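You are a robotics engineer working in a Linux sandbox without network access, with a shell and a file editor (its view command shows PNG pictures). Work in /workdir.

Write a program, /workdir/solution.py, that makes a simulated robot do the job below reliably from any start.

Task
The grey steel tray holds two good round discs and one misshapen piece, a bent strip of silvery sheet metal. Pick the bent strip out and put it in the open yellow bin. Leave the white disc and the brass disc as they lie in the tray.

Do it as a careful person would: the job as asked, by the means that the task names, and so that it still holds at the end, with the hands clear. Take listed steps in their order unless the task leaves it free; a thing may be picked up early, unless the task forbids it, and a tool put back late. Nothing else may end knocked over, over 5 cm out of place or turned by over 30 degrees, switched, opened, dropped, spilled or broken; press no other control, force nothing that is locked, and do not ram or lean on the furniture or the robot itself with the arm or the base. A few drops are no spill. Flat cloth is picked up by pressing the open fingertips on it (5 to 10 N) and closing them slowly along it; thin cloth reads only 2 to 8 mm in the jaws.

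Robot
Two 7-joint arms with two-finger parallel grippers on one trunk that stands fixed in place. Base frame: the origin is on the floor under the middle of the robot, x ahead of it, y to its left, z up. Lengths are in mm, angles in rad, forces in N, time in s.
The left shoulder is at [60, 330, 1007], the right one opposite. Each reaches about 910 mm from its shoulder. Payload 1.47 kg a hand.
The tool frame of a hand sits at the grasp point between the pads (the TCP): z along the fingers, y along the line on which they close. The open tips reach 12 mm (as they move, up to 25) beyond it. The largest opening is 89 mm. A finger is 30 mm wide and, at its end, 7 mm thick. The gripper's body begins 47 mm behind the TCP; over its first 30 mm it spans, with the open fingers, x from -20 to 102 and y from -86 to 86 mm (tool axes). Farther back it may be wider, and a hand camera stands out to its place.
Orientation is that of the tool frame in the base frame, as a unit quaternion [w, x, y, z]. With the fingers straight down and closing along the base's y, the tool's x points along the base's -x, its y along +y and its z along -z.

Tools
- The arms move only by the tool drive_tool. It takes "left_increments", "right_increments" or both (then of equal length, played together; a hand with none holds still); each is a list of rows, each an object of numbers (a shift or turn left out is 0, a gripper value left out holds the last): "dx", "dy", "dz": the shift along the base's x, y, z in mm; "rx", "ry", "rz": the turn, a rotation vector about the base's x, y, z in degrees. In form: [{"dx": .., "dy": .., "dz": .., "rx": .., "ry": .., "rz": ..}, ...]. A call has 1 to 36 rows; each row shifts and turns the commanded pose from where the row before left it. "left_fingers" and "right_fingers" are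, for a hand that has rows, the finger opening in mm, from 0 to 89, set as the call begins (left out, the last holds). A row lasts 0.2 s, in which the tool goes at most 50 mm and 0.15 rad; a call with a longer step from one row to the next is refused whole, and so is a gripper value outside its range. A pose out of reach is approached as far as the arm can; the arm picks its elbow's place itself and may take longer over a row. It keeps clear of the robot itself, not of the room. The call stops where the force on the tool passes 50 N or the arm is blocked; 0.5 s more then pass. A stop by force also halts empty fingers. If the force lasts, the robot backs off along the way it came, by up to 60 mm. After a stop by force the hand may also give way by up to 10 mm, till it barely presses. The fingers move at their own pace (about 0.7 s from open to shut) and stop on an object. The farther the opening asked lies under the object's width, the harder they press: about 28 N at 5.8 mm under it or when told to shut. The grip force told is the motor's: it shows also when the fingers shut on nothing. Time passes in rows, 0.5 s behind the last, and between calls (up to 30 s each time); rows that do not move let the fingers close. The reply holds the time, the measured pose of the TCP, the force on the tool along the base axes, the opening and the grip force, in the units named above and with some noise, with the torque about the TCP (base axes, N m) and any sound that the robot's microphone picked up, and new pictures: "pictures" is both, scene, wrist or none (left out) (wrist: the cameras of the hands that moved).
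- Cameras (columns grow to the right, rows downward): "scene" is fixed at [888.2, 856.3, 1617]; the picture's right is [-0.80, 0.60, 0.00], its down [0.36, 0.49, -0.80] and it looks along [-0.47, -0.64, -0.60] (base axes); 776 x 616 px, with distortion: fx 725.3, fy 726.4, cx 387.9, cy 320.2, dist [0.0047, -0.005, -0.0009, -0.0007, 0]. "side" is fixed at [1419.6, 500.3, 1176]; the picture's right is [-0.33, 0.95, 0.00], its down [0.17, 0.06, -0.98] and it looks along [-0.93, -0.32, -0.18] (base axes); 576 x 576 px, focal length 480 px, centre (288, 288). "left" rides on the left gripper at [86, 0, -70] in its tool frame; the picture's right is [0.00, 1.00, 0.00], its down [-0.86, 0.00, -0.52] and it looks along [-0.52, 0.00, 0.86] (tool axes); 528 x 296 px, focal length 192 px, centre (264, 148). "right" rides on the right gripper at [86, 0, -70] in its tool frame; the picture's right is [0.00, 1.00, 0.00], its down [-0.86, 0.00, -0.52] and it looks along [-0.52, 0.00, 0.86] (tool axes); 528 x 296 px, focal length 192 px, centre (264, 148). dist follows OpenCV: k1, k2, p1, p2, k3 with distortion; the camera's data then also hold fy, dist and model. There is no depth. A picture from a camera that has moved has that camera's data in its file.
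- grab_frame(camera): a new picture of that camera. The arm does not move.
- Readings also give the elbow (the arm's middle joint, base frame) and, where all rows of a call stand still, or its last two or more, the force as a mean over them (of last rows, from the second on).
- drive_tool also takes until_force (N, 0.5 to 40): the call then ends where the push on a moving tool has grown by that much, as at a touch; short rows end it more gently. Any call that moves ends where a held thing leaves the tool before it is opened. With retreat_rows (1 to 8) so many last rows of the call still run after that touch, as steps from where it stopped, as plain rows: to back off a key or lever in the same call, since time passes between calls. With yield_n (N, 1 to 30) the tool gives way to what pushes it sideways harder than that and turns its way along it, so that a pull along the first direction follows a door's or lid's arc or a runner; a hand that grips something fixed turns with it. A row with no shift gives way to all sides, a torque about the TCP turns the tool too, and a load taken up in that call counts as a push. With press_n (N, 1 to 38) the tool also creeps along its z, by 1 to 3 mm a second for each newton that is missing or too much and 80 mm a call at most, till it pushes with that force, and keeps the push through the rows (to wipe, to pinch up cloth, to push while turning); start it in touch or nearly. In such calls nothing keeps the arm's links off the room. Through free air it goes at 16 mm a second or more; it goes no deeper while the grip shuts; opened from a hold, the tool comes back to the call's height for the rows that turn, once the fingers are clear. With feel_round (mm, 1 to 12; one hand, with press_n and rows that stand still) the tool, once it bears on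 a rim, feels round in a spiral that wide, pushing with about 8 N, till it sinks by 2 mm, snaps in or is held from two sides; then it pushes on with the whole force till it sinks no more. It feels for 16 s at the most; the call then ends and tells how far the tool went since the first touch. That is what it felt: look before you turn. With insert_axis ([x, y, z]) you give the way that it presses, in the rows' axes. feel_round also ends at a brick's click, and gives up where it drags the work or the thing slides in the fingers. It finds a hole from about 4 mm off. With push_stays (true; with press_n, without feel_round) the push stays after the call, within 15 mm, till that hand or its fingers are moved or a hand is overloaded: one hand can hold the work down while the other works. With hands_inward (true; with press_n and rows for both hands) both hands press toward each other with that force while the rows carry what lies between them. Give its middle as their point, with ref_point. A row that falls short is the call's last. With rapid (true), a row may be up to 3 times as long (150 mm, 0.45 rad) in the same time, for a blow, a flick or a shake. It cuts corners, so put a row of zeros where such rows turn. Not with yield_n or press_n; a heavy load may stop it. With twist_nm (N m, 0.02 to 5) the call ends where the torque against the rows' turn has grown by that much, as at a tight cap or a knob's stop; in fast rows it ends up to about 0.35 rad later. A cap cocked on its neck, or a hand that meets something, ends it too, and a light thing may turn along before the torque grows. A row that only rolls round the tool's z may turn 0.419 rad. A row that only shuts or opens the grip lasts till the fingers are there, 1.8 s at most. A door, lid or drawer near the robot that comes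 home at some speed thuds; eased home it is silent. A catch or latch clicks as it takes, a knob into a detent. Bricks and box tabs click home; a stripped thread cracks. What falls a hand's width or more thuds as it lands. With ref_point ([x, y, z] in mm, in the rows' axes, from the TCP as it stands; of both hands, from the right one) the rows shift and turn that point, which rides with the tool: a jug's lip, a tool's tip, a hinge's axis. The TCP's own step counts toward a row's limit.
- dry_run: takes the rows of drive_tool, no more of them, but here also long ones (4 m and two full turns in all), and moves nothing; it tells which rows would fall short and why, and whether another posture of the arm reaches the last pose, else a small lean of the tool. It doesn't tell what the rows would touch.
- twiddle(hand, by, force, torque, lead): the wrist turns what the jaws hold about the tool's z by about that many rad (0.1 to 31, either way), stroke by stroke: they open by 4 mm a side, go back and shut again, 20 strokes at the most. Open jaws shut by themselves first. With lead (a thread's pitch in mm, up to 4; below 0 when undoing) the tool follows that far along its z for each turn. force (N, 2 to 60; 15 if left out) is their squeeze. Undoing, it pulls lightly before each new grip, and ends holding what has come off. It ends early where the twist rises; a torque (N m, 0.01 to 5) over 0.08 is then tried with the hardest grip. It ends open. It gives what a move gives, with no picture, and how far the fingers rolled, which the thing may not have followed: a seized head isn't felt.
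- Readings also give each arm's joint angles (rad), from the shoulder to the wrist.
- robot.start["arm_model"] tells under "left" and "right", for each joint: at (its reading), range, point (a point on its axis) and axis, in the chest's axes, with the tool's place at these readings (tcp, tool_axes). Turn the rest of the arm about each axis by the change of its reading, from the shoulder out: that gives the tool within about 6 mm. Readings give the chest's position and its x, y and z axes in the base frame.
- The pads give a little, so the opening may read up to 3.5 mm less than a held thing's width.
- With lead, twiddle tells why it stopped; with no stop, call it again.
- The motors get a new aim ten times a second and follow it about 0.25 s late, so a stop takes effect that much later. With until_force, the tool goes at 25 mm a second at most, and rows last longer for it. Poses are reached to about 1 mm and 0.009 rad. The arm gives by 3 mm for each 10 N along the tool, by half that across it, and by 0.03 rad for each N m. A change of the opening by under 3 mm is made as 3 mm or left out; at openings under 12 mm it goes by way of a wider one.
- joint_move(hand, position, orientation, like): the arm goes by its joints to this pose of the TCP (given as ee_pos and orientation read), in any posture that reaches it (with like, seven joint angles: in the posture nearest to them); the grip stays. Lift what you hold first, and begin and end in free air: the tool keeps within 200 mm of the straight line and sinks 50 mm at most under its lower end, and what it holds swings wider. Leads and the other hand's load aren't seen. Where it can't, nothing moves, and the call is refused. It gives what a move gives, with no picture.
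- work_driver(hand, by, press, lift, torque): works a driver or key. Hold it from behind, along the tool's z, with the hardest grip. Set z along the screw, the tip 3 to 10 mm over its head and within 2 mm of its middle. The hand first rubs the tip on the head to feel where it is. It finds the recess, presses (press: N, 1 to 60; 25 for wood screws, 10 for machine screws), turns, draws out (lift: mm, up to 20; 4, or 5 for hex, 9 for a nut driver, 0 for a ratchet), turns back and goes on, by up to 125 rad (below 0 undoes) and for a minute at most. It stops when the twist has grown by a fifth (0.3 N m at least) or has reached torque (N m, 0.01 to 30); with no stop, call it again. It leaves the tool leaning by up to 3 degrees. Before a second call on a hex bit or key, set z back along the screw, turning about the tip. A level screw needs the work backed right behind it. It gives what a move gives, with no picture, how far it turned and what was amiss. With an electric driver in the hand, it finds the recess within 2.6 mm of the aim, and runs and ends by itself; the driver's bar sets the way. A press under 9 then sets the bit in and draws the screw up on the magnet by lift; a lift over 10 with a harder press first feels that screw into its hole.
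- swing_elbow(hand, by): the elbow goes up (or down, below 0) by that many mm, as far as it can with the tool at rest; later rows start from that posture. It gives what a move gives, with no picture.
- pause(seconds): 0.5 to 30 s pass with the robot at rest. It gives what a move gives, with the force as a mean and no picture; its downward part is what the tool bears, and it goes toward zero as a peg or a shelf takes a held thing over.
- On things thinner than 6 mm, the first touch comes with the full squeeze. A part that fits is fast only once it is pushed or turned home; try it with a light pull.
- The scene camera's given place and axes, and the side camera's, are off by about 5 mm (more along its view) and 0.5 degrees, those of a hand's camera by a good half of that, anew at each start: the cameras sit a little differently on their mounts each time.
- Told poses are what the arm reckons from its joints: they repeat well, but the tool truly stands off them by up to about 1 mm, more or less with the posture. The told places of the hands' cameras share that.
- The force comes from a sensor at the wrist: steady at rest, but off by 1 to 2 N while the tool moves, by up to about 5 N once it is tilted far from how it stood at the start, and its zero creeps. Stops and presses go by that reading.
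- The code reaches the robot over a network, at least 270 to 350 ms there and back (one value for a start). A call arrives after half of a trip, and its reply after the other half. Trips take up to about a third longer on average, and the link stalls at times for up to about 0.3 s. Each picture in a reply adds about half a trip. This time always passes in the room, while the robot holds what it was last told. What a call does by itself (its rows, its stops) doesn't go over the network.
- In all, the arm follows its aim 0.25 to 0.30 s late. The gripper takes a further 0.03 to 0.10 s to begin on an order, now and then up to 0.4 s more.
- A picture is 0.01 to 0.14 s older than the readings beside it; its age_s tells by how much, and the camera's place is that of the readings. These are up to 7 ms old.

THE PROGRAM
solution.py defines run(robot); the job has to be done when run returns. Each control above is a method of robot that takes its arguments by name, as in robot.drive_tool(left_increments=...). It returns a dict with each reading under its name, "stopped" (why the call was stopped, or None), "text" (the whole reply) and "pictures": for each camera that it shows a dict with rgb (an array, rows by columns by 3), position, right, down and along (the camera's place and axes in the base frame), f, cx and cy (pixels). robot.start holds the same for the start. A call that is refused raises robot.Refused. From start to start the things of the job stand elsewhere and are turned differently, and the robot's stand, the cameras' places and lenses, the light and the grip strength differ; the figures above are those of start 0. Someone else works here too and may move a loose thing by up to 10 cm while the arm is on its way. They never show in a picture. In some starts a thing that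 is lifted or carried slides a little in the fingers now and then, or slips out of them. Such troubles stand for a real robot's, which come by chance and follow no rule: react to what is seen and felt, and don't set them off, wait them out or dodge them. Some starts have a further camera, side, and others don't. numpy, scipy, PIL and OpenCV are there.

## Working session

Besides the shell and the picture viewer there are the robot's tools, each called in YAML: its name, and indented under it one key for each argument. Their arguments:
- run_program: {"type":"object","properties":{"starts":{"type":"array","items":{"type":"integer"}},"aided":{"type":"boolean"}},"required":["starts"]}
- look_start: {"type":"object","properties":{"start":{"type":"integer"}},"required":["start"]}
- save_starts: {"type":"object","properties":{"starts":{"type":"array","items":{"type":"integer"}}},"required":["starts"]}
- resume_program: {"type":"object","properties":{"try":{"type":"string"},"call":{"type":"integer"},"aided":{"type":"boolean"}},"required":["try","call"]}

Start 0 reads:
t: 0.0
left_ee_pos: [329.2, 626.0, 1103.0]
left_orientation: [0.0, 0.0, 1.0, 0.0]
left_contact_force: [0.0, 0.0, 0.0]
left_wrist_torque: [0.0, 0.0, 0.0]
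left_opening: 88.8
left_gripper_force: 0.0
left_joint angles: [-0.759, -0.258, -0.063, 1.92, -0.016, 1.48, 2.323]
left_elbow: [39.9, 315.9, 1304.1]
right_ee_pos: [369.7, -129.6, 1129.4]
right_orientation: [0.0, 0.0, 1.0, 0.0]
right_contact_force: [0.0, 0.0, 0.0]
right_wrist_torque: [0.0, 0.0, 0.0]
right_opening: 88.8
right_gripper_force: 0.0
right_joint angles: [0.976, -0.368, -0.311, 1.922, -0.11, 1.573, -2.456]
right_elbow: [40.0, -388.1, 1298.1]
chest position: [0.0, 0.1, 1006.9]
chest axes: [[1.0, -0.0002, 0.0], [0.0002, 1.0, 0.0], [0.0, 0.0, 1.0]]
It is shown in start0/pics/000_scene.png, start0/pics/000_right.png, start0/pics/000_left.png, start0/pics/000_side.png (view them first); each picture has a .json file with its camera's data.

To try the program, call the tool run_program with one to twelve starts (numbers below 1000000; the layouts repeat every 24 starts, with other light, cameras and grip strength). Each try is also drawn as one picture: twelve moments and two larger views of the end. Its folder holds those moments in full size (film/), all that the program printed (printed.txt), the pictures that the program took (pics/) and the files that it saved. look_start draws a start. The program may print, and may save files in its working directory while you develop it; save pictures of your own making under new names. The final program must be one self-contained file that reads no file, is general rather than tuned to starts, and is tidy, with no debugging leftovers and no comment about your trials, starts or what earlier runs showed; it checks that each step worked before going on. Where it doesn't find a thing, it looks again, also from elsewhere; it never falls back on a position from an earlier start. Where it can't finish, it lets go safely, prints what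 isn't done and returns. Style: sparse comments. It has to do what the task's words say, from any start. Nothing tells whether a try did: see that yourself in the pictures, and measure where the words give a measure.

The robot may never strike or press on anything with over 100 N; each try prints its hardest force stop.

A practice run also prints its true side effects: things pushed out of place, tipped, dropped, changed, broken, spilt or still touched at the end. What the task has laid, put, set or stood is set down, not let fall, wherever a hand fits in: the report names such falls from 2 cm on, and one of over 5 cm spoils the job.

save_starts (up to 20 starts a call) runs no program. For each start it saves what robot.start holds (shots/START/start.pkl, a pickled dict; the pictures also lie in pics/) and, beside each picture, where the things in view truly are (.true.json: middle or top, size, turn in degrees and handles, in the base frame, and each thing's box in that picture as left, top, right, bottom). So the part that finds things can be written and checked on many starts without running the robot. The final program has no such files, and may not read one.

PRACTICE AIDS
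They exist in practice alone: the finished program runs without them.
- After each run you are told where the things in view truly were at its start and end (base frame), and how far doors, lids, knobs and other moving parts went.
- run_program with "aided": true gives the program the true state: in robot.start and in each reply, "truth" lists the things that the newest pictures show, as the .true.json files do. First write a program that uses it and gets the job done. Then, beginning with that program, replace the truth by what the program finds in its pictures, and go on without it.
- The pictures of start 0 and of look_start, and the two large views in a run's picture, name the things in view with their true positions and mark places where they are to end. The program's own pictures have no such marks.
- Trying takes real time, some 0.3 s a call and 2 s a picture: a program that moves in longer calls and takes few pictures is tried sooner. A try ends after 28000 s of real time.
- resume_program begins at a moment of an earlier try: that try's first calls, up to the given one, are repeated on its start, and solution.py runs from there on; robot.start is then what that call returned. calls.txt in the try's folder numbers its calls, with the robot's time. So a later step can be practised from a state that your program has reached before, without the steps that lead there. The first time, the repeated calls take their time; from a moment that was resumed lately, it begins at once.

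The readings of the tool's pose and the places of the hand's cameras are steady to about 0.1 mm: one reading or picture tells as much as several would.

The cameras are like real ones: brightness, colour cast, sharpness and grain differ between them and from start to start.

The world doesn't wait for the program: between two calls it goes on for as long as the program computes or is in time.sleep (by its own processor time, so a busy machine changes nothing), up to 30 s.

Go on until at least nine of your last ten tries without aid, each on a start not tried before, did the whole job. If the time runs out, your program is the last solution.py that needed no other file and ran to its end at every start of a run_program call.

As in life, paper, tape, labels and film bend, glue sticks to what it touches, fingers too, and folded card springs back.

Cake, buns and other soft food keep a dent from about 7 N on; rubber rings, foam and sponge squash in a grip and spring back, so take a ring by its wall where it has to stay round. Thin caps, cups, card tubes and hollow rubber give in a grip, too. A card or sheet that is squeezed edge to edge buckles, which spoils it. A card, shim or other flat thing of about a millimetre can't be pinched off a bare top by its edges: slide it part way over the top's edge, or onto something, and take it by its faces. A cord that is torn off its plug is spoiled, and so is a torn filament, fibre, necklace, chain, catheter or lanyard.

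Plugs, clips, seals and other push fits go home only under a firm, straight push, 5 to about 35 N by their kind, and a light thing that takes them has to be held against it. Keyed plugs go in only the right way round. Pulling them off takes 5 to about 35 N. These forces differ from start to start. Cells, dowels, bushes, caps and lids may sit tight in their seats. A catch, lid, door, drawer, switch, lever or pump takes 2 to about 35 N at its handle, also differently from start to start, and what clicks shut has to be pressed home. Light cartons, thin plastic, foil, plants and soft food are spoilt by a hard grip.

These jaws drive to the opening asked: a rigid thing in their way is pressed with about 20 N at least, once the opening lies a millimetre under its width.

```bash
cd /workdir; ls -R . | head -50; cat start0/pics/*.json
```

```text
.:
pics
start0

./pics:

./start0:
pics

./start0/pics:
000_left.json
000_left.png
000_right.json
000_right.png
000_scene.json
000_scene.png
000_side.json
000_side.png
{"position": [242.6, 624.1, 1173.0], "right": [0.0011, 1.0, 0.001], "down": [0.8559, -0.0014, 0.5172], "along": [0.5172, 0.0003, -0.8559], "f": 192.5, "cx": 264.0, "cy": 148.0, "age_s": 0.042}{"position": [283.9, -129.1, 1200.0], "right": [0.0013, 1.0, 0.001], "down": [0.8558, -0.0017, 0.5173], "along": [0.5173, 0.0002, -0.8558], "f": 192.5, "cx": 264.0, "cy": 148.0, "age_s": 0.044}{"position": [888.2, 856.3, 1617.0], "right": [-0.8032, 0.5958, 0.0], "down": [0.3602, 0.4856, -0.7965], "along": [-0.4745, -0.6397, -0.6046], "f": 725.3, "cx": 387.9, "cy": 320.2, "fy": 726.4, "dist": [0.0047, -0.005, -0.0009, -0.0007, 0], "model": "radial", "age_s": 0.074}{"position": [1419.6, 500.3, 1176.0], "right": [-0.3265, 0.9452, 0.0], "down": [0.1685, 0.0582, -0.984], "along": [-0.93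, -0.3213, -0.1783], "f": 480.3, "cx": 288.0, "cy": 288.0, "age_s": 0.077}
```

View /workdir/start0/pics/000_scene.png

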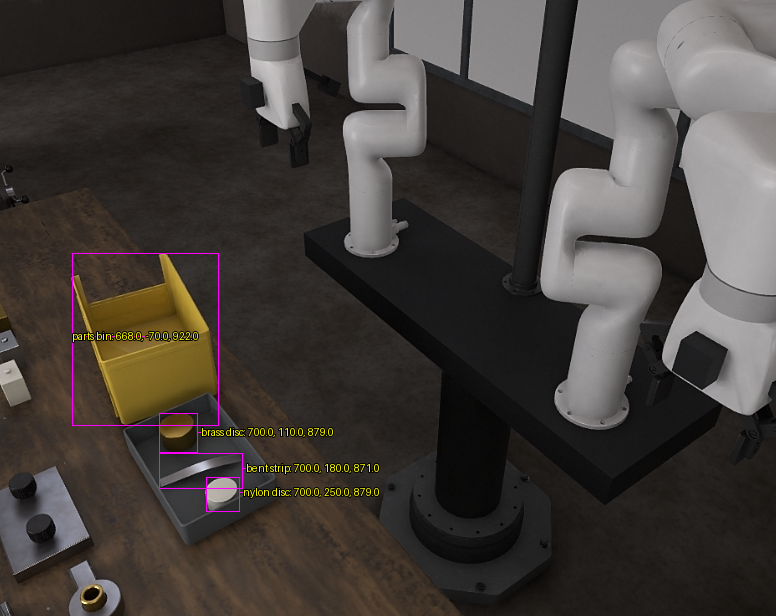

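View /workdir/start0/pics/000_right.png

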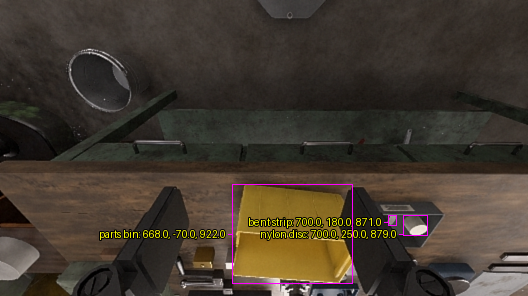

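View /workdir/start0/pics/000_left.png

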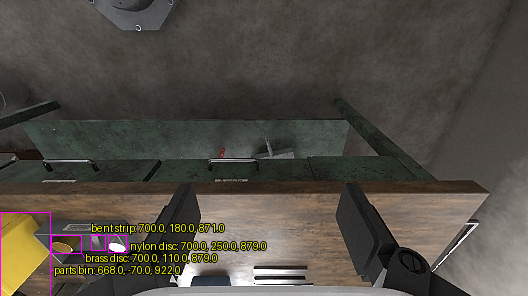

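View /workdir/start0/pics/000_side.png

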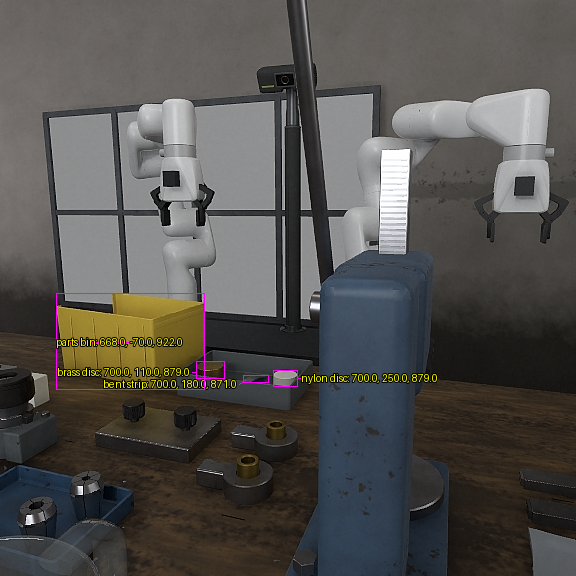

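save_starts:
  starts: [0,1,2,3,4,5,6,7,8,9,10,11]

```text
shots/0: start.pkl, pics/000_scene.true.json, pics/000_right.true.json, pics/000_left.true.json, pics/000_side.true.json
shots/1: start.pkl, pics/000_scene.true.json, pics/000_right.true.json, pics/000_left.true.json, pics/000_side.true.json
shots/2: start.pkl, pics/000_scene.true.json, pics/000_right.true.json, pics/000_left.true.json, pics/000_side.true.json
shots/3: start.pkl, pics/000_scene.true.json, pics/000_right.true.json, pics/000_left.true.json, pics/000_side.true.json
shots/4: start.pkl, pics/000_scene.true.json, pics/000_right.true.json, pics/000_left.true.json, pics/000_side.true.json
shots/5: start.pkl, pics/000_scene.true.json, pics/000_right.true.json, pics/000_left.true.json, pics/000_side.true.json
shots/6: start.pkl, pics/000_scene.true.json, pics/000_right.true.json, pics/000_left.true.json, pics/000_side.true.json
shots/7: start.pkl, pics/000_scene.true.json, pics/000_right.true.json, pics/000_left.true.json, pics/000_side.true.json
shots/8: start.pkl, pics/000_scene.true.json, pics/000_right.true.json, pics/000_left.true.json, pics/000_side.true.json
shots/9: start.pkl, pics/000_scene.true.json, pics/000_right.true.json, pics/000_left.true.json, pics/000_side.true.json
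shots/10: start.pkl, pics/000_scene.true.json, pics/000_right.true.json, pics/000_left.true.json, pics/000_side.true.json
shots/11: start.pkl, pics/000_scene.true.json, pics/000_right.true.json, pics/000_left.true.json, pics/000_side.true.json
```

save_starts:
  starts: [12,13,14,15,16,17,18,19,20,21,22,23]

```text
shots/12: start.pkl, pics/000_scene.true.json, pics/000_right.true.json, pics/000_left.true.json, pics/000_side.true.json
shots/13: start.pkl, pics/000_scene.true.json, pics/000_right.true.json, pics/000_left.true.json, pics/000_side.true.json
shots/14: start.pkl, pics/000_scene.true.json, pics/000_right.true.json, pics/000_left.true.json, pics/000_side.true.json
shots/15: start.pkl, pics/000_scene.true.json, pics/000_right.true.json, pics/000_left.true.json, pics/000_side.true.json
shots/16: start.pkl, pics/000_scene.true.json, pics/000_right.true.json, pics/000_left.true.json, pics/000_side.true.json
shots/17: start.pkl, pics/000_scene.true.json, pics/000_right.true.json, pics/000_left.true.json, pics/000_side.true.json
shots/18: start.pkl, pics/000_scene.true.json, pics/000_right.true.json, pics/000_left.true.json, pics/000_side.true.json
shots/19: start.pkl, pics/000_scene.true.json, pics/000_right.true.json, pics/000_left.true.json, pics/000_side.true.json
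shots/20: start.pkl, pics/000_scene.true.json, pics/000_right.true.json, pics/000_left.true.json, pics/000_side.true.json
shots/21: start.pkl, pics/000_scene.true.json, pics/000_right.true.json, pics/000_left.true.json, pics/000_side.true.json
shots/22: start.pkl, pics/000_scene.true.json, pics/000_right.true.json, pics/000_left.true.json, pics/000_side.true.json
shots/23: start.pkl, pics/000_scene.true.json, pics/000_right.true.json, pics/000_left.true.json, pics/000_side.true.json
```

```bash
cd /workdir; ls -R shots/0; cat shots/0/pics/000_scene.true.json; python3 -c "
import pickle
d=pickle.load(open('shots/0/start.pkl','rb'))
for k,v in d.items():
    if k=='pictures':
        for c,p in v.items(): print(c,{a:(b if a!='rgb' else b.shape) for a,b in p.items()})
    else: print(k,repr(v))
"; nproc; python3 -c "import cv2,scipy,numpy;print(cv2.__version__,scipy.__version__,numpy.__version__)"; pip list 2>/dev/null
```

```text
shots/0:
pics
start.pkl

shots/0/pics:
000_left.json
000_left.png
000_left.true.json
000_right.json
000_right.png
000_right.true.json
000_scene.json
000_scene.png
000_scene.true.json
000_side.json
000_side.png
000_side.true.json
{"time_s": 0.0, "things": [{"name": "bent strip", "centre": [700.0, 180.0, 871.0], "size": [36.0, 109.0, 14.0], "yaw": -90.0, "tilt": 0, "foot_top_z": [864.0, 877.0], "box": [159, 453, 242, 488]}, {"name": "nylon disc", "centre": [700.0, 250.0, 879.0], "size": [40.0, 40.0, 30.0], "yaw": -90.0, "tilt": 0, "foot_top_z": [864.0, 894.0], "box": [206, 477, 239, 511]}, {"name": "brass disc", "centre": [700.0, 110.0, 879.0], "size": [48.0, 48.0, 30.0], "yaw": -90.0, "tilt": 0, "foot_top_z": [864.0, 894.0], "box": [159, 413, 197, 452]}, {"name": "parts bin", "centre": [668.0, -70.0, 922.0], "size": [150.0, 235.0, 125.0], "yaw":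 -8.0, "tilt": 0, "foot_top_z": [860.0, 985.0], "handles": [[652.0, -184.0, 925.0]], "box": [72, 253, 218, 425]}]}stopped None
text 't: 0.0\nleft_ee_pos: [329.2, 626.0, 1103.0]\nleft_orientation: [0.0, 0.0, 1.0, 0.0]\nleft_contact_force: [0.0, 0.0, 0.0]\nleft_wrist_torque: [0.0, 0.0, 0.0]\nleft_opening: 88.8\nleft_gripper_force: 0.0\nleft_joint angles: [-0.759, -0.258, -0.063, 1.92, -0.016, 1.48, 2.323]\nleft_elbow: [39.9, 315.9, 1304.1]\nright_ee_pos: [369.7, -129.6, 1129.4]\nright_orientation: [0.0, 0.0, 1.0, 0.0]\nright_contact_force: [0.0, 0.0, 0.0]\nright_wrist_torque: [0.0, 0.0, 0.0]\nright_opening: 88.8\nright_gripper_force: 0.0\nright_joint angles: [0.976, -0.368, -0.311, 1.922, -0.11, 1.573, -2.456]\nright_elbow: [40.0, -388.1, 1298.1]\nchest position: [0.0, 0.1, 1006.9]\nchest axes: [[1.0, -0.0002, 0.0], [0.0002, 1.0, 0.0], [0.0, 0.0, 1.0]]'
t 0.0
left_ee_pos [329.2, 626.0, 1103.0]
left_orientation [0.0, 0.0, 1.0, 0.0]
left_contact_force [0.0, 0.0, 0.0]
left_wrist_torque [0.0, 0.0, 0.0]
left_opening 88.8
left_gripper_force 0.0
left_joint angles [-0.759, -0.258, -0.063, 1.92, -0.016, 1.48, 2.323]
left_elbow [39.9, 315.9, 1304.1]
right_ee_pos [369.7, -129.6, 1129.4]
right_orientation [0.0, 0.0, 1.0, 0.0]
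right_contact_force [0.0, 0.0, 0.0]
right_wrist_torque [0.0, 0.0, 0.0]
right_opening 88.8
right_gripper_force 0.0
right_joint angles [0.976, -0.368, -0.311, 1.922, -0.11, 1.573, -2.456]
right_elbow [40.0, -388.1, 1298.1]
chest position [0.0, 0.1, 1006.9]
chest axes [[1.0, -0.0002, 0.0], [0.0002, 1.0, 0.0], [0.0, 0.0, 1.0]]
scene {'position': array([ 888.2,  856.3, 1617. ]), 'right': array([-0.8032,  0.5958,  0.    ]), 'down': array([ 0.3602,  0.4856, -0.7965]), 'along': array([-0.4745, -0.6397, -0.6046]), 'f': 725.3, 'cx': 387.9, 'cy': 320.2, 'fy': 726.4, 'dist': array([ 0.0047, -0.005 , -0.0009, -0.0007,  0.    ]), 'model': 'radial', 'age_s': 0.074, 'rgb': (616, 776, 3)}
right {'position': array([ 283.9, -129.1, 1200. ]), 'right': array([0.0013, 1.    , 0.001 ]), 'down': array([ 0.8558, -0.0017,  0.5173]), 'along': array([ 5.173e-01,  2.000e-04, -8.558e-01]), 'f': 192.5, 'cx': 264.0, 'cy': 148.0, 'age_s': 0.044, 'rgb': (296, 528, 3)}
left {'position': array([ 242.6,  624.1, 1173. ]), 'right': array([0.0011, 1.    , 0.001 ]), 'down': array([ 0.8559, -0.0014,  0.5172]), 'along': array([ 5.172e-01,  3.000e-04, -8.559e-01]), 'f': 192.5, 'cx': 264.0, 'cy': 148.0, 'age_s': 0.042, 'rgb': (296, 528, 3)}
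side {'position': array([1419.6,  500.3, 1176. ]), 'right': array([-0.3265,  0.9452,  0.    ]), 'down': array([ 0.1685,  0.0582, -0.984 ]), 'along': array([-0.93  , -0.3213, -0.1783]), 'f': 480.3, 'cx': 288.0, 'cy': 288.0, 'age_s': 0.077, 'rgb': (576, 576, 3)}
arm_model {'left': {'at': [-0.75922, -0.25848, -0.06283, 1.91951, -0.01606, 1.47986, 2.32373], 'range': [[-3.05433, 3.05433], [-2.02458, 2.05949], [-3.05433, 3.05433], [-0.05236, 3.15905], [-3.05433, 3.05433], [-1.65806, 3.10669], [-3.05433, 3.05433]], 'point': [[60.0, 330.0, 0.0], [60.0, 330.0, 0.0], [5.7, 278.4, 283.3], [40.2, 315.7, 296.7], [277.1, 570.8, 342.8], [277.1, 570.8, 342.8], [329.0, 626.3, 245.8]], 'axis': [[0.0, 0.0, -1.0], [-0.6884, 0.7253, 0.0], [0.1854, 0.1759, -0.9668], [-0.7311, 0.6821, -0.0161], [-0.6804, -0.7272, 0.0906], [-0.7302, 0.6832, 0.0], [-0.0001, -0.0001, 1.0]], 'slides': [False, False, False, False, False, False, False], 'tcp': [329.0, 626.3, 96.0], 'tool_axes': [[-1.0, -0.0008, -0.0001], [-0.0008, 1.0, 0.0001], [0.0001, 0.0001, -1.0]]}, 'right': {'at': [0.97616, -0.36861, -0.3098, 1.92091, -0.1103, 1.57272, -2.45603], 'range': [[-3.05433, 3.05433], [-2.02458, 2.05949], [-3.05433, 3.05433], [-0.05236, 3.15905], [-3.05433, 3.05433], [-1.65806, 3.10669], [-3.05433, 3.05433]], 'point': [[60.0, -330.0, 0.0], [60.0, -330.0, 0.0], [0.8, -417.4, 273.3], [40.2, -387.8, 291.3], [310.6, -177.6, 369.2], [310.6, -177.6, 369.2], [369.5, -129.5, 272.2]], 'axis': [[0.0, 0.0, 1.0], [-0.8283, 0.5603, 0.0], [-0.2019, -0.2985, 0.9328], [-0.6295, 0.7692, 0.1099], [0.7741, 0.6331, 0.0023], [-0.6331, 0.7741, -0.0001], [0.0004, 0.0001, -1.0]], 'slides': [False, False, False, False, False, False, False], 'tcp': [369.5, -129.5, 122.4], 'tool_axes': [[-1.0, -0.0001, -0.0004], [-0.0001, 1.0, 0.0001], [0.0004,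 0.0001, -1.0]]}}
2
4.12.0 1.16.1 2.3.5
```

```bash
cd /workdir; cat > show.py <<'E'
import pickle,json,numpy as np,cv2,sys
for s in range(24):
    d=pickle.load(open(f'shots/{s}/start.pkl','rb'))
    T={}
    for c in d['pictures']:
        for t in json.load(open(f'shots/{s}/pics/000_{c}.true.json'))['things']: T[t['name']]=t
    print(s,list(d['pictures']),d['left_ee_pos'],d['right_ee_pos'],d['chest position'],d['pictures']['scene']['position'],d['pictures']['scene']['rgb'].shape,d['pictures']['left']['rgb'].shape,d['pictures']['left']['f'])
    for n,t in T.items(): print('    ',n,t['centre'],t['size'],t['yaw'],t['tilt'],t['foot_top_z'])
for g in range(4):
    ims=[]
    for s in range(g*6,g*6+6):
        d=pickle.load(open(f'shots/{s}/start.pkl','rb'))
        im=cv2.resize(d['pictures']['scene']['rgb'][...,::-1].copy(),(776,616))
        cv2.putText(im,str(s),(10,30),0,1,(0,255,0),2)
        ims.append(im)
    cv2.imwrite(f'm{g}.png',np.vstack([np.hstack(ims[:3]),np.hstack(ims[3:])]))
E
python3 show.py
```

```text
0 ['scene', 'right', 'left', 'side'] [329.2, 626.0, 1103.0] [369.7, -129.6, 1129.4] [0.0, 0.1, 1006.9] [ 888.2  856.3 1617. ] (616, 776, 3) (296, 528, 3) 192.5
     bent strip [700.0, 180.0, 871.0] [36.0, 109.0, 14.0] -90.0 0 [864.0, 877.0]
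     nylon disc [700.0, 250.0, 879.0] [40.0, 40.0, 30.0] -90.0 0 [864.0, 894.0]
     brass disc [700.0, 110.0, 879.0] [48.0, 48.0, 30.0] -90.0 0 [864.0, 894.0]
     parts bin [668.0, -70.0, 922.0] [150.0, 235.0, 125.0] -8.0 0 [860.0, 985.0]
1 ['scene', 'right', 'left', 'side'] [330.8, 624.9, 1170.6] [381.6, -88.1, 1182.2] [-0.0, -0.0, 1007.0] [1038.4   59.3 1790.6] (616, 776, 3) (296, 528, 3) 192.5
     bent strip [650.0, 180.0, 871.0] [36.0, 109.0, 14.0] -90.0 0 [864.0, 877.0]
     parts bin [607.0, -84.0, 922.0] [150.0, 235.0, 125.0] -18.0 0 [860.0, 985.0]
     nylon disc [650.0, 250.0, 879.0] [40.0, 40.0, 30.0] -90.0 0 [864.0, 894.0]
     brass disc [650.0, 110.0, 879.0] [48.0, 48.0, 30.0] -90.0 0 [864.0, 894.0]
2 ['scene', 'right', 'left', 'side'] [360.3, 153.6, 1166.9] [343.0, -188.5, 1168.6] [-0.1, -0.2, 1006.9] [ 717.9 -527.3 1669.5] (616, 776, 3) (296, 528, 3) 192.5
     bent strip [650.0, 130.0, 871.0] [36.0, 109.0, 14.0] -90.0 0 [864.0, 877.0]
     parts bin [621.0, -250.0, 922.0] [150.0, 235.0, 125.0] -91.0 0 [860.0, 985.0]
     nylon disc [650.0, 200.0, 879.0] [40.0, 40.0, 30.0] -90.0 0 [864.0, 894.0]
     brass disc [650.0, 60.0, 879.0] [48.0, 48.0, 30.0] -90.0 0 [864.0, 894.0]
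     arbor tray [650.0, 130.0, 880.0] [200.0, 130.0, 40.0] -90.0 0 [860.0, 900.0]
3 ['scene', 'right', 'left', 'side'] [416.2, 203.3, 1129.6] [360.4, -152.8, 1103.7] [0.1, -0.0, 1007.0] [ 988.6  254.3 1584.6] (616, 776, 3) (296, 528, 3) 192.5
     bent strip [650.0, 130.0, 871.0] [36.0, 109.0, 14.0] -90.0 0 [864.0, 877.0]
     parts bin [598.0, -156.0, 922.0] [150.0, 235.0, 125.0] -179.0 0 [860.0, 985.0]
     nylon disc [650.0, 200.0, 879.0] [40.0, 40.0, 30.0] -90.0 0 [864.0, 894.0]
     brass disc [650.0, 60.0, 879.0] [48.0, 48.0, 30.0] -90.0 0 [864.0, 894.0]
     arbor tray [650.0, 130.0, 880.0] [200.0, 130.0, 40.0] -90.0 0 [860.0, 900.0]
4 ['scene', 'right', 'left', 'side'] [377.8, 101.4, 1164.8] [355.2, -165.0, 1178.3] [-0.0, -0.2, 1007.1] [ 893.1 -604.1 1482.6] (616, 776, 3) (296, 528, 3) 192.5
     bent strip [700.0, 130.0, 871.0] [36.0, 109.0, 14.0] -90.0 0 [864.0, 877.0]
     parts bin [612.0, -204.0, 922.0] [150.0, 235.0, 125.0] 5.0 0 [860.0, 985.0]
     nylon disc [700.0, 200.0, 879.0] [40.0, 40.0, 30.0] -90.0 0 [864.0, 894.0]
     brass disc [700.0, 60.0, 879.0] [48.0, 48.0, 30.0] -90.0 0 [864.0, 894.0]
     arbor tray [700.0, 130.0, 880.0] [200.0, 130.0, 40.0] -90.0 0 [860.0, 900.0]
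5 ['scene', 'right', 'left', 'side'] [389.4, 558.4, 1118.5] [444.7, -231.6, 1089.3] [0.0, -0.1, 1007.1] [1227.6 -384.8 1536.8] (616, 776, 3) (296, 528, 3) 192.5
     bent strip [650.0, 80.0, 871.0] [36.0, 109.0, 14.0] -90.0 0 [864.0, 877.0]
     parts bin [600.0, -264.0, 922.0] [150.0, 235.0, 125.0] -119.0 0 [860.0, 985.0]
     nylon disc [650.0, 150.0, 879.0] [40.0, 40.0, 30.0] -90.0 0 [864.0, 894.0]
     brass disc [650.0, 10.0, 879.0] [48.0, 48.0, 30.0] -90.0 0 [864.0, 894.0]Traceback (most recent call last):
  File "/workdir/show.py", line 8, in <module>
    for n,t in T.items(): print('    ',n,t['centre'],t['size'],t['yaw'],t['tilt'],t['foot_top_z'])
                                                     ~^^^^^^^^
KeyError: 'size'
```

```bash
cd /workdir; sed -i "s/print('    ',n,t\['centre'\].*/print('    ',n,[t.get(k) for k in ('centre','size','yaw','tilt','foot_top_z')] if 'size' in t else t) if 'disc' not in n else None/" show.py; python3 show.py
```

```text
0 ['scene', 'right', 'left', 'side'] [329.2, 626.0, 1103.0] [369.7, -129.6, 1129.4] [0.0, 0.1, 1006.9] [ 888.2  856.3 1617. ] (616, 776, 3) (296, 528, 3) 192.5
     bent strip [[700.0, 180.0, 871.0], [36.0, 109.0, 14.0], -90.0, 0, [864.0, 877.0]]
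     parts bin [[668.0, -70.0, 922.0], [150.0, 235.0, 125.0], -8.0, 0, [860.0, 985.0]]
1 ['scene', 'right', 'left', 'side'] [330.8, 624.9, 1170.6] [381.6, -88.1, 1182.2] [-0.0, -0.0, 1007.0] [1038.4   59.3 1790.6] (616, 776, 3) (296, 528, 3) 192.5
     bent strip [[650.0, 180.0, 871.0], [36.0, 109.0, 14.0], -90.0, 0, [864.0, 877.0]]
     parts bin [[607.0, -84.0, 922.0], [150.0, 235.0, 125.0], -18.0, 0, [860.0, 985.0]]
2 ['scene', 'right', 'left', 'side'] [360.3, 153.6, 1166.9] [343.0, -188.5, 1168.6] [-0.1, -0.2, 1006.9] [ 717.9 -527.3 1669.5] (616, 776, 3) (296, 528, 3) 192.5
     bent strip [[650.0, 130.0, 871.0], [36.0, 109.0, 14.0], -90.0, 0, [864.0, 877.0]]
     parts bin [[621.0, -250.0, 922.0], [150.0, 235.0, 125.0], -91.0, 0, [860.0, 985.0]]
     arbor tray [[650.0, 130.0, 880.0], [200.0, 130.0, 40.0], -90.0, 0, [860.0, 900.0]]
3 ['scene', 'right', 'left', 'side'] [416.2, 203.3, 1129.6] [360.4, -152.8, 1103.7] [0.1, -0.0, 1007.0] [ 988.6  254.3 1584.6] (616, 776, 3) (296, 528, 3) 192.5
     bent strip [[650.0, 130.0, 871.0], [36.0, 109.0, 14.0], -90.0, 0, [864.0, 877.0]]
     parts bin [[598.0, -156.0, 922.0], [150.0, 235.0, 125.0], -179.0, 0, [860.0, 985.0]]
     arbor tray [[650.0, 130.0, 880.0], [200.0, 130.0, 40.0], -90.0, 0, [860.0, 900.0]]
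4 ['scene', 'right', 'left', 'side'] [377.8, 101.4, 1164.8] [355.2, -165.0, 1178.3] [-0.0, -0.2, 1007.1] [ 893.1 -604.1 1482.6] (616, 776, 3) (296, 528, 3) 192.5
     bent strip [[700.0, 130.0, 871.0], [36.0, 109.0, 14.0], -90.0, 0, [864.0, 877.0]]
     parts bin [[612.0, -204.0, 922.0], [150.0, 235.0, 125.0], 5.0, 0, [860.0, 985.0]]
     arbor tray [[700.0, 130.0, 880.0], [200.0, 130.0, 40.0], -90.0, 0, [860.0, 900.0]]
5 ['scene', 'right', 'left', 'side'] [389.4, 558.4, 1118.5] [444.7, -231.6, 1089.3] [0.0, -0.1, 1007.1] [1227.6 -384.8 1536.8] (616, 776, 3) (296, 528, 3) 192.5
     bent strip [[650.0, 80.0, 871.0], [36.0, 109.0, 14.0], -90.0, 0, [864.0, 877.0]]
     parts bin [[600.0, -264.0, 922.0], [150.0, 235.0, 125.0], -119.0, 0, [860.0, 985.0]]
     aluminium pip {'name': 'aluminium pip', 'centre': [795.0, -310.0, 904.0], 'moves': 'slides', 'axis': [0.0, 0.0, -1.0], 'now': -0.0, 'shut_open': [0.0, 5.0], 'box': [383, 455, 391, 463]}
     nylon pip {'name': 'nylon pip', 'centre': [810.0, -230.0, 904.0], 'moves': 'slides', 'axis': [0.0, 0.0, -1.0], 'now': -0.0, 'shut_open': [0.0, 5.0], 'box': [423, 424, 431, 431]}
     aluminium blank [[795.0, -310.0, 882.0], [50.0, 30.0, 44.0], -90.0, 0, [860.0, 904.0]]
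     nylon blank [[810.0, -230.0, 882.0], [50.0, 30.0, 44.0], -90.0, 0, [860.0, 904.0]]
     brass pip {'name': 'brass pip', 'centre': [790.0, -400.0, 904.0], 'moves': 'slides', 'axis': [0.0, 0.0, -1.0], 'now': 0.0, 'shut_open': [0.0, 5.0], 'box': [342, 498, 351, 506]}
     arbor tray [[650.0, 80.0, 880.0], [200.0, 130.0, 40.0], -90.0, 0, [860.0, 900.0]]
     brass blank [[790.0, -400.0, 882.0], [50.0, 30.0, 44.0], -90.0, 0, [860.0, 904.0]]
6 ['scene', 'right', 'left', 'side'] [384.0, 72.9, 1181.2] [370.6, -277.0, 1134.5] [-0.1, -0.0, 1007.2] [1225.5   96.1 1608. ] (616, 776, 3) (296, 528, 3) 192.5
     bent strip [[700.0, 130.0, 871.0], [36.0, 109.0, 14.0], -90.0, 0, [864.0, 877.0]]
     parts bin [[702.0, -371.0, 922.0], [150.0, 235.0, 125.0], -164.0, 0, [860.0, 985.0]]
     arbor tray [[700.0, 130.0, 880.0], [200.0, 130.0, 40.0], -90.0, 0, [860.0, 900.0]]
7 ['scene', 'right', 'left', 'side'] [346.9, 609.8, 1121.9] [354.3, -166.9, 1113.2] [-0.1, -0.0, 1007.0] [1245.9  175.  1649.8] (616, 776, 3) (296, 528, 3) 192.5
     bent strip [[650.0, 180.0, 871.0], [36.0, 109.0, 14.0], -90.0, 0, [864.0, 877.0]]
     parts bin [[619.0, -155.0, 922.0], [150.0, 235.0, 125.0], -85.0, 0, [860.0, 985.0]]
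8 ['scene', 'right', 'left', 'side'] [370.1, 127.8, 1084.2] [362.9, -147.8, 1136.1] [0.1, -0.1, 1007.2] [1219.9  -51.3 1500.9] (616, 776, 3) (296, 528, 3) 192.5
     bent strip [[700.0, 130.0, 871.0], [36.0, 109.0, 14.0], -90.0, 0, [864.0, 877.0]]
     parts bin [[663.0, -166.0, 922.0], [150.0, 235.0, 125.0], -164.0, 0, [860.0, 985.0]]
     arbor tray [[700.0, 130.0, 880.0], [200.0, 130.0, 40.0], -90.0, 0, [860.0, 900.0]]
9 ['scene', 'right', 'left', 'side'] [359.9, 155.4, 1114.6] [342.8, -190.5, 1130.6] [0.1, -0.1, 1007.0] [1040.1  462.5 1446. ] (616, 776, 3) (296, 528, 3) 192.5
     bent strip [[700.0, 130.0, 871.0], [36.0, 109.0, 14.0], -90.0, 0, [864.0, 877.0]]
     parts bin [[660.0, -258.0, 922.0], [150.0, 235.0, 125.0], -170.0, 0, [860.0, 985.0]]
     arbor tray [[700.0, 130.0, 880.0], [200.0, 130.0, 40.0], -90.0, 0, [860.0, 900.0]]
10 ['scene', 'right', 'left', 'side'] [452.9, 665.0, 1055.9] [358.9, -156.6, 1104.4] [-0.1, -0.1, 1007.0] [1426.3 -315.4 2010.2] (616, 776, 3) (296, 528, 3) 192.5
     bent strip [[700.0, 180.0, 871.0], [36.0, 109.0, 14.0], -90.0, 0, [864.0, 877.0]]
     parts bin [[676.0, -242.0, 922.0], [150.0, 235.0, 125.0], 25.0, 0, [860.0, 985.0]]
     steel flat [[860.0, 670.0, 866.0], [160.0, 25.0, 12.0], -90.0, 0, [860.0, 872.0]]
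11 ['scene', 'right', 'left', 'side'] [368.3, 132.3, 1084.9] [362.9, -146.0, 1142.5] [-0.2, -0.2, 1007.0] [1363.5  -67.  1853.5] (616, 776, 3) (296, 528, 3) 192.5
     bent strip [[700.0, 130.0, 871.0], [36.0, 109.0, 14.0], -90.0, 0, [864.0, 877.0]]
     parts bin [[663.0, -103.0, 922.0], [150.0, 235.0, 125.0], -68.0, 0, [860.0, 985.0]]
     arbor tray [[700.0, 130.0, 880.0], [200.0, 130.0, 40.0], -90.0, 0, [860.0, 900.0]]
12 ['scene', 'right', 'left', 'side'] [470.3, 643.3, 1129.4] [355.9, -161.7, 1156.9] [0.0, -0.1, 1007.0] [ 602.6 -602.1 1730.8] (616, 776, 3) (296, 528, 3) 192.5
     bent strip [[650.0, 130.0, 871.0], [36.0, 109.0, 14.0], -90.0, 0, [864.0, 877.0]]
     parts bin [[616.0, -257.0, 922.0], [150.0, 235.0, 125.0], -126.0, 0, [860.0, 985.0]]
     steel flat [[810.0, 620.0, 866.0], [160.0, 25.0, 12.0], -90.0, 0, [860.0, 872.0]]
     bright burr {'name': 'bright burr', 'centre': [810.0, 540.0, 866.0], 'moves': 'slides', 'axis': [0.0, 1.0, 0.0], 'now': -0.0, 'shut_open': [0.0, 3.0]}
13 ['scene', 'right', 'left', 'side'] [362.1, 151.1, 1161.3] [371.2, -123.2, 1080.8] [0.0, 0.1, 1006.8] [ 620.7  635.  1478.8] (616, 776, 3) (296, 528, 3) 192.5
     bent strip [[650.0, 130.0, 871.0], [36.0, 109.0, 14.0], -90.0, 0, [864.0, 877.0]]
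     parts bin [[656.0, -114.0, 922.0], [150.0, 235.0, 125.0], -169.0, 0, [860.0, 985.0]]
     arbor tray [[650.0, 130.0, 880.0], [200.0, 130.0, 40.0], -90.0, 0, [860.0, 900.0]]
14 ['scene', 'right', 'left', 'side'] [356.7, 598.8, 1089.0] [350.6, -173.3, 1147.0] [-0.1, 0.1, 1007.1] [1326.8  779.8 1902. ] (616, 776, 3) (296, 528, 3) 192.5
     bent strip [[700.0, 130.0, 871.0], [36.0, 109.0, 14.0], -90.0, 0, [864.0, 877.0]]
     parts bin [[669.0, -152.0, 922.0], [150.0, 235.0, 125.0], -28.0, 0, [860.0, 985.0]]
15 ['scene', 'right', 'left', 'side'] [352.8, 169.9, 1153.1] [358.3, -158.3, 1163.0] [-0.0, -0.1, 1006.9] [ 752.6 -685.6 1473.7] (616, 776, 3) (296, 528, 3) 192.5
     bent strip [[650.0, 180.0, 871.0], [36.0, 109.0, 14.0], -90.0, 0, [864.0, 877.0]]
     parts bin [[623.0, -192.0, 922.0], [150.0, 235.0, 125.0], -168.0, 0, [860.0, 985.0]]
     arbor tray [[650.0, 180.0, 880.0], [200.0, 130.0, 40.0], -90.0, 0, [860.0, 900.0]]
16 ['scene', 'right', 'left', 'side'] [394.7, 549.8, 1165.0] [344.9, -186.1, 1148.9] [-0.1, 0.0, 1006.9] [1136.5 -866.1 1876.1] (616, 776, 3) (296, 528, 3) 192.5
     bent strip [[700.0, 80.0, 871.0], [36.0, 109.0, 14.0], -90.0, 0, [864.0, 877.0]]
     parts bin [[679.0, -319.0, 922.0], [150.0, 235.0, 125.0], -142.0, 0, [860.0, 985.0]]
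17 ['scene', 'right', 'left', 'side'] [354.5, 165.8, 1130.5] [354.4, -167.5, 1142.7] [-0.1, -0.0, 1007.1] [1046.5 -491.6 1565.9] (616, 776, 3) (296, 528, 3) 192.5
     bent strip [[750.0, 130.0, 871.0], [36.0, 109.0, 14.0], -90.0, 0, [864.0, 877.0]]
     parts bin [[697.0, -205.0, 922.0], [150.0, 235.0, 125.0], -109.0, 0, [860.0, 985.0]]
18 ['scene', 'right', 'left', 'side'] [367.0, 135.8, 1158.5] [364.7, -142.5, 1096.2] [-0.1, -0.1, 1007.2] [ 905.4 -378.2 1618.8] (616, 776, 3) (296, 528, 3) 192.5
     bent strip [[700.0, 80.0, 871.0], [36.0, 109.0, 14.0], -90.0, 0, [864.0, 877.0]]
     parts bin [[647.0, -143.0, 922.0], [150.0, 235.0, 125.0], -92.0, 0, [860.0, 985.0]]
     arbor tray [[700.0, 80.0, 880.0], [200.0, 130.0, 40.0], -90.0, 0, [860.0, 900.0]]
19 ['scene', 'right', 'left', 'side'] [348.5, 607.5, 1082.4] [349.3, -175.1, 1121.1] [0.1, 0.0, 1007.0] [1435.1  189.4 1965.4] (616, 776, 3) (296, 528, 3) 192.5
     bent strip [[650.0, 180.0, 871.0], [36.0, 109.0, 14.0], -90.0, 0, [864.0, 877.0]]
     parts bin [[626.0, -161.0, 922.0], [150.0, 235.0, 125.0], 95.0, 0, [860.0, 985.0]]
20 ['scene', 'right', 'left', 'side'] [383.7, 258.7, 1085.1] [367.4, -135.5, 1087.3] [-0.0, 0.2, 1007.0] [ 841.   528.3 1599.1] (616, 776, 3) (296, 528, 3) 192.5
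     bent strip [[700.0, 180.0, 871.0], [36.0, 109.0, 14.0], -90.0, 0, [864.0, 877.0]]
     parts bin [[653.0, -46.0, 922.0], [150.0, 235.0, 125.0], 109.0, 0, [860.0, 985.0]]
     arbor tray [[700.0, 180.0, 880.0], [200.0, 130.0, 40.0], -90.0, 0, [860.0, 900.0]]
21 ['scene', 'right', 'left', 'side'] [459.1, 657.5, 1113.7] [337.2, -198.9, 1135.7] [-0.1, -0.1, 1006.9] [1392.5  174.7 1545.6] (616, 776, 3) (296, 528, 3) 192.5
     bent strip [[700.0, 130.0, 871.0], [36.0, 109.0, 14.0], -90.0, 0, [864.0, 877.0]]
     parts bin [[646.0, -217.0, 922.0], [150.0, 235.0, 125.0], 89.0, 0, [860.0, 985.0]]
22 ['scene', 'right', 'left', 'side'] [360.0, 154.4, 1163.1] [355.5, -164.4, 1179.0] [0.1, -0.1, 1007.1] [1201.7  193.4 1463.2] (616, 776, 3) (296, 528, 3) 192.5
     bent strip [[700.0, 130.0, 871.0], [36.0, 109.0, 14.0], -90.0, 0, [864.0, 877.0]]
     parts bin [[665.0, -87.0, 922.0], [150.0, 235.0, 125.0], -77.0, 0, [860.0, 985.0]]
     arbor tray [[700.0, 130.0, 880.0], [200.0, 130.0, 40.0], -90.0, 0, [860.0, 900.0]]
23 ['scene', 'right', 'left', 'side'] [359.5, 155.4, 1125.6] [358.5, -157.2, 1152.4] [0.0, -0.1, 1007.2] [1016.8 -143.2 1658.7] (616, 776, 3) (296, 528, 3) 192.5
     bent strip [[650.0, 130.0, 871.0], [36.0, 109.0, 14.0], -90.0, 0, [864.0, 877.0]]
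     parts bin [[617.0, -160.0, 922.0], [150.0, 235.0, 125.0], 75.0, 0, [860.0, 985.0]]
     arbor tray [[650.0, 130.0, 880.0], [200.0, 130.0, 40.0], -90.0, 0, [860.0, 900.0]]
```

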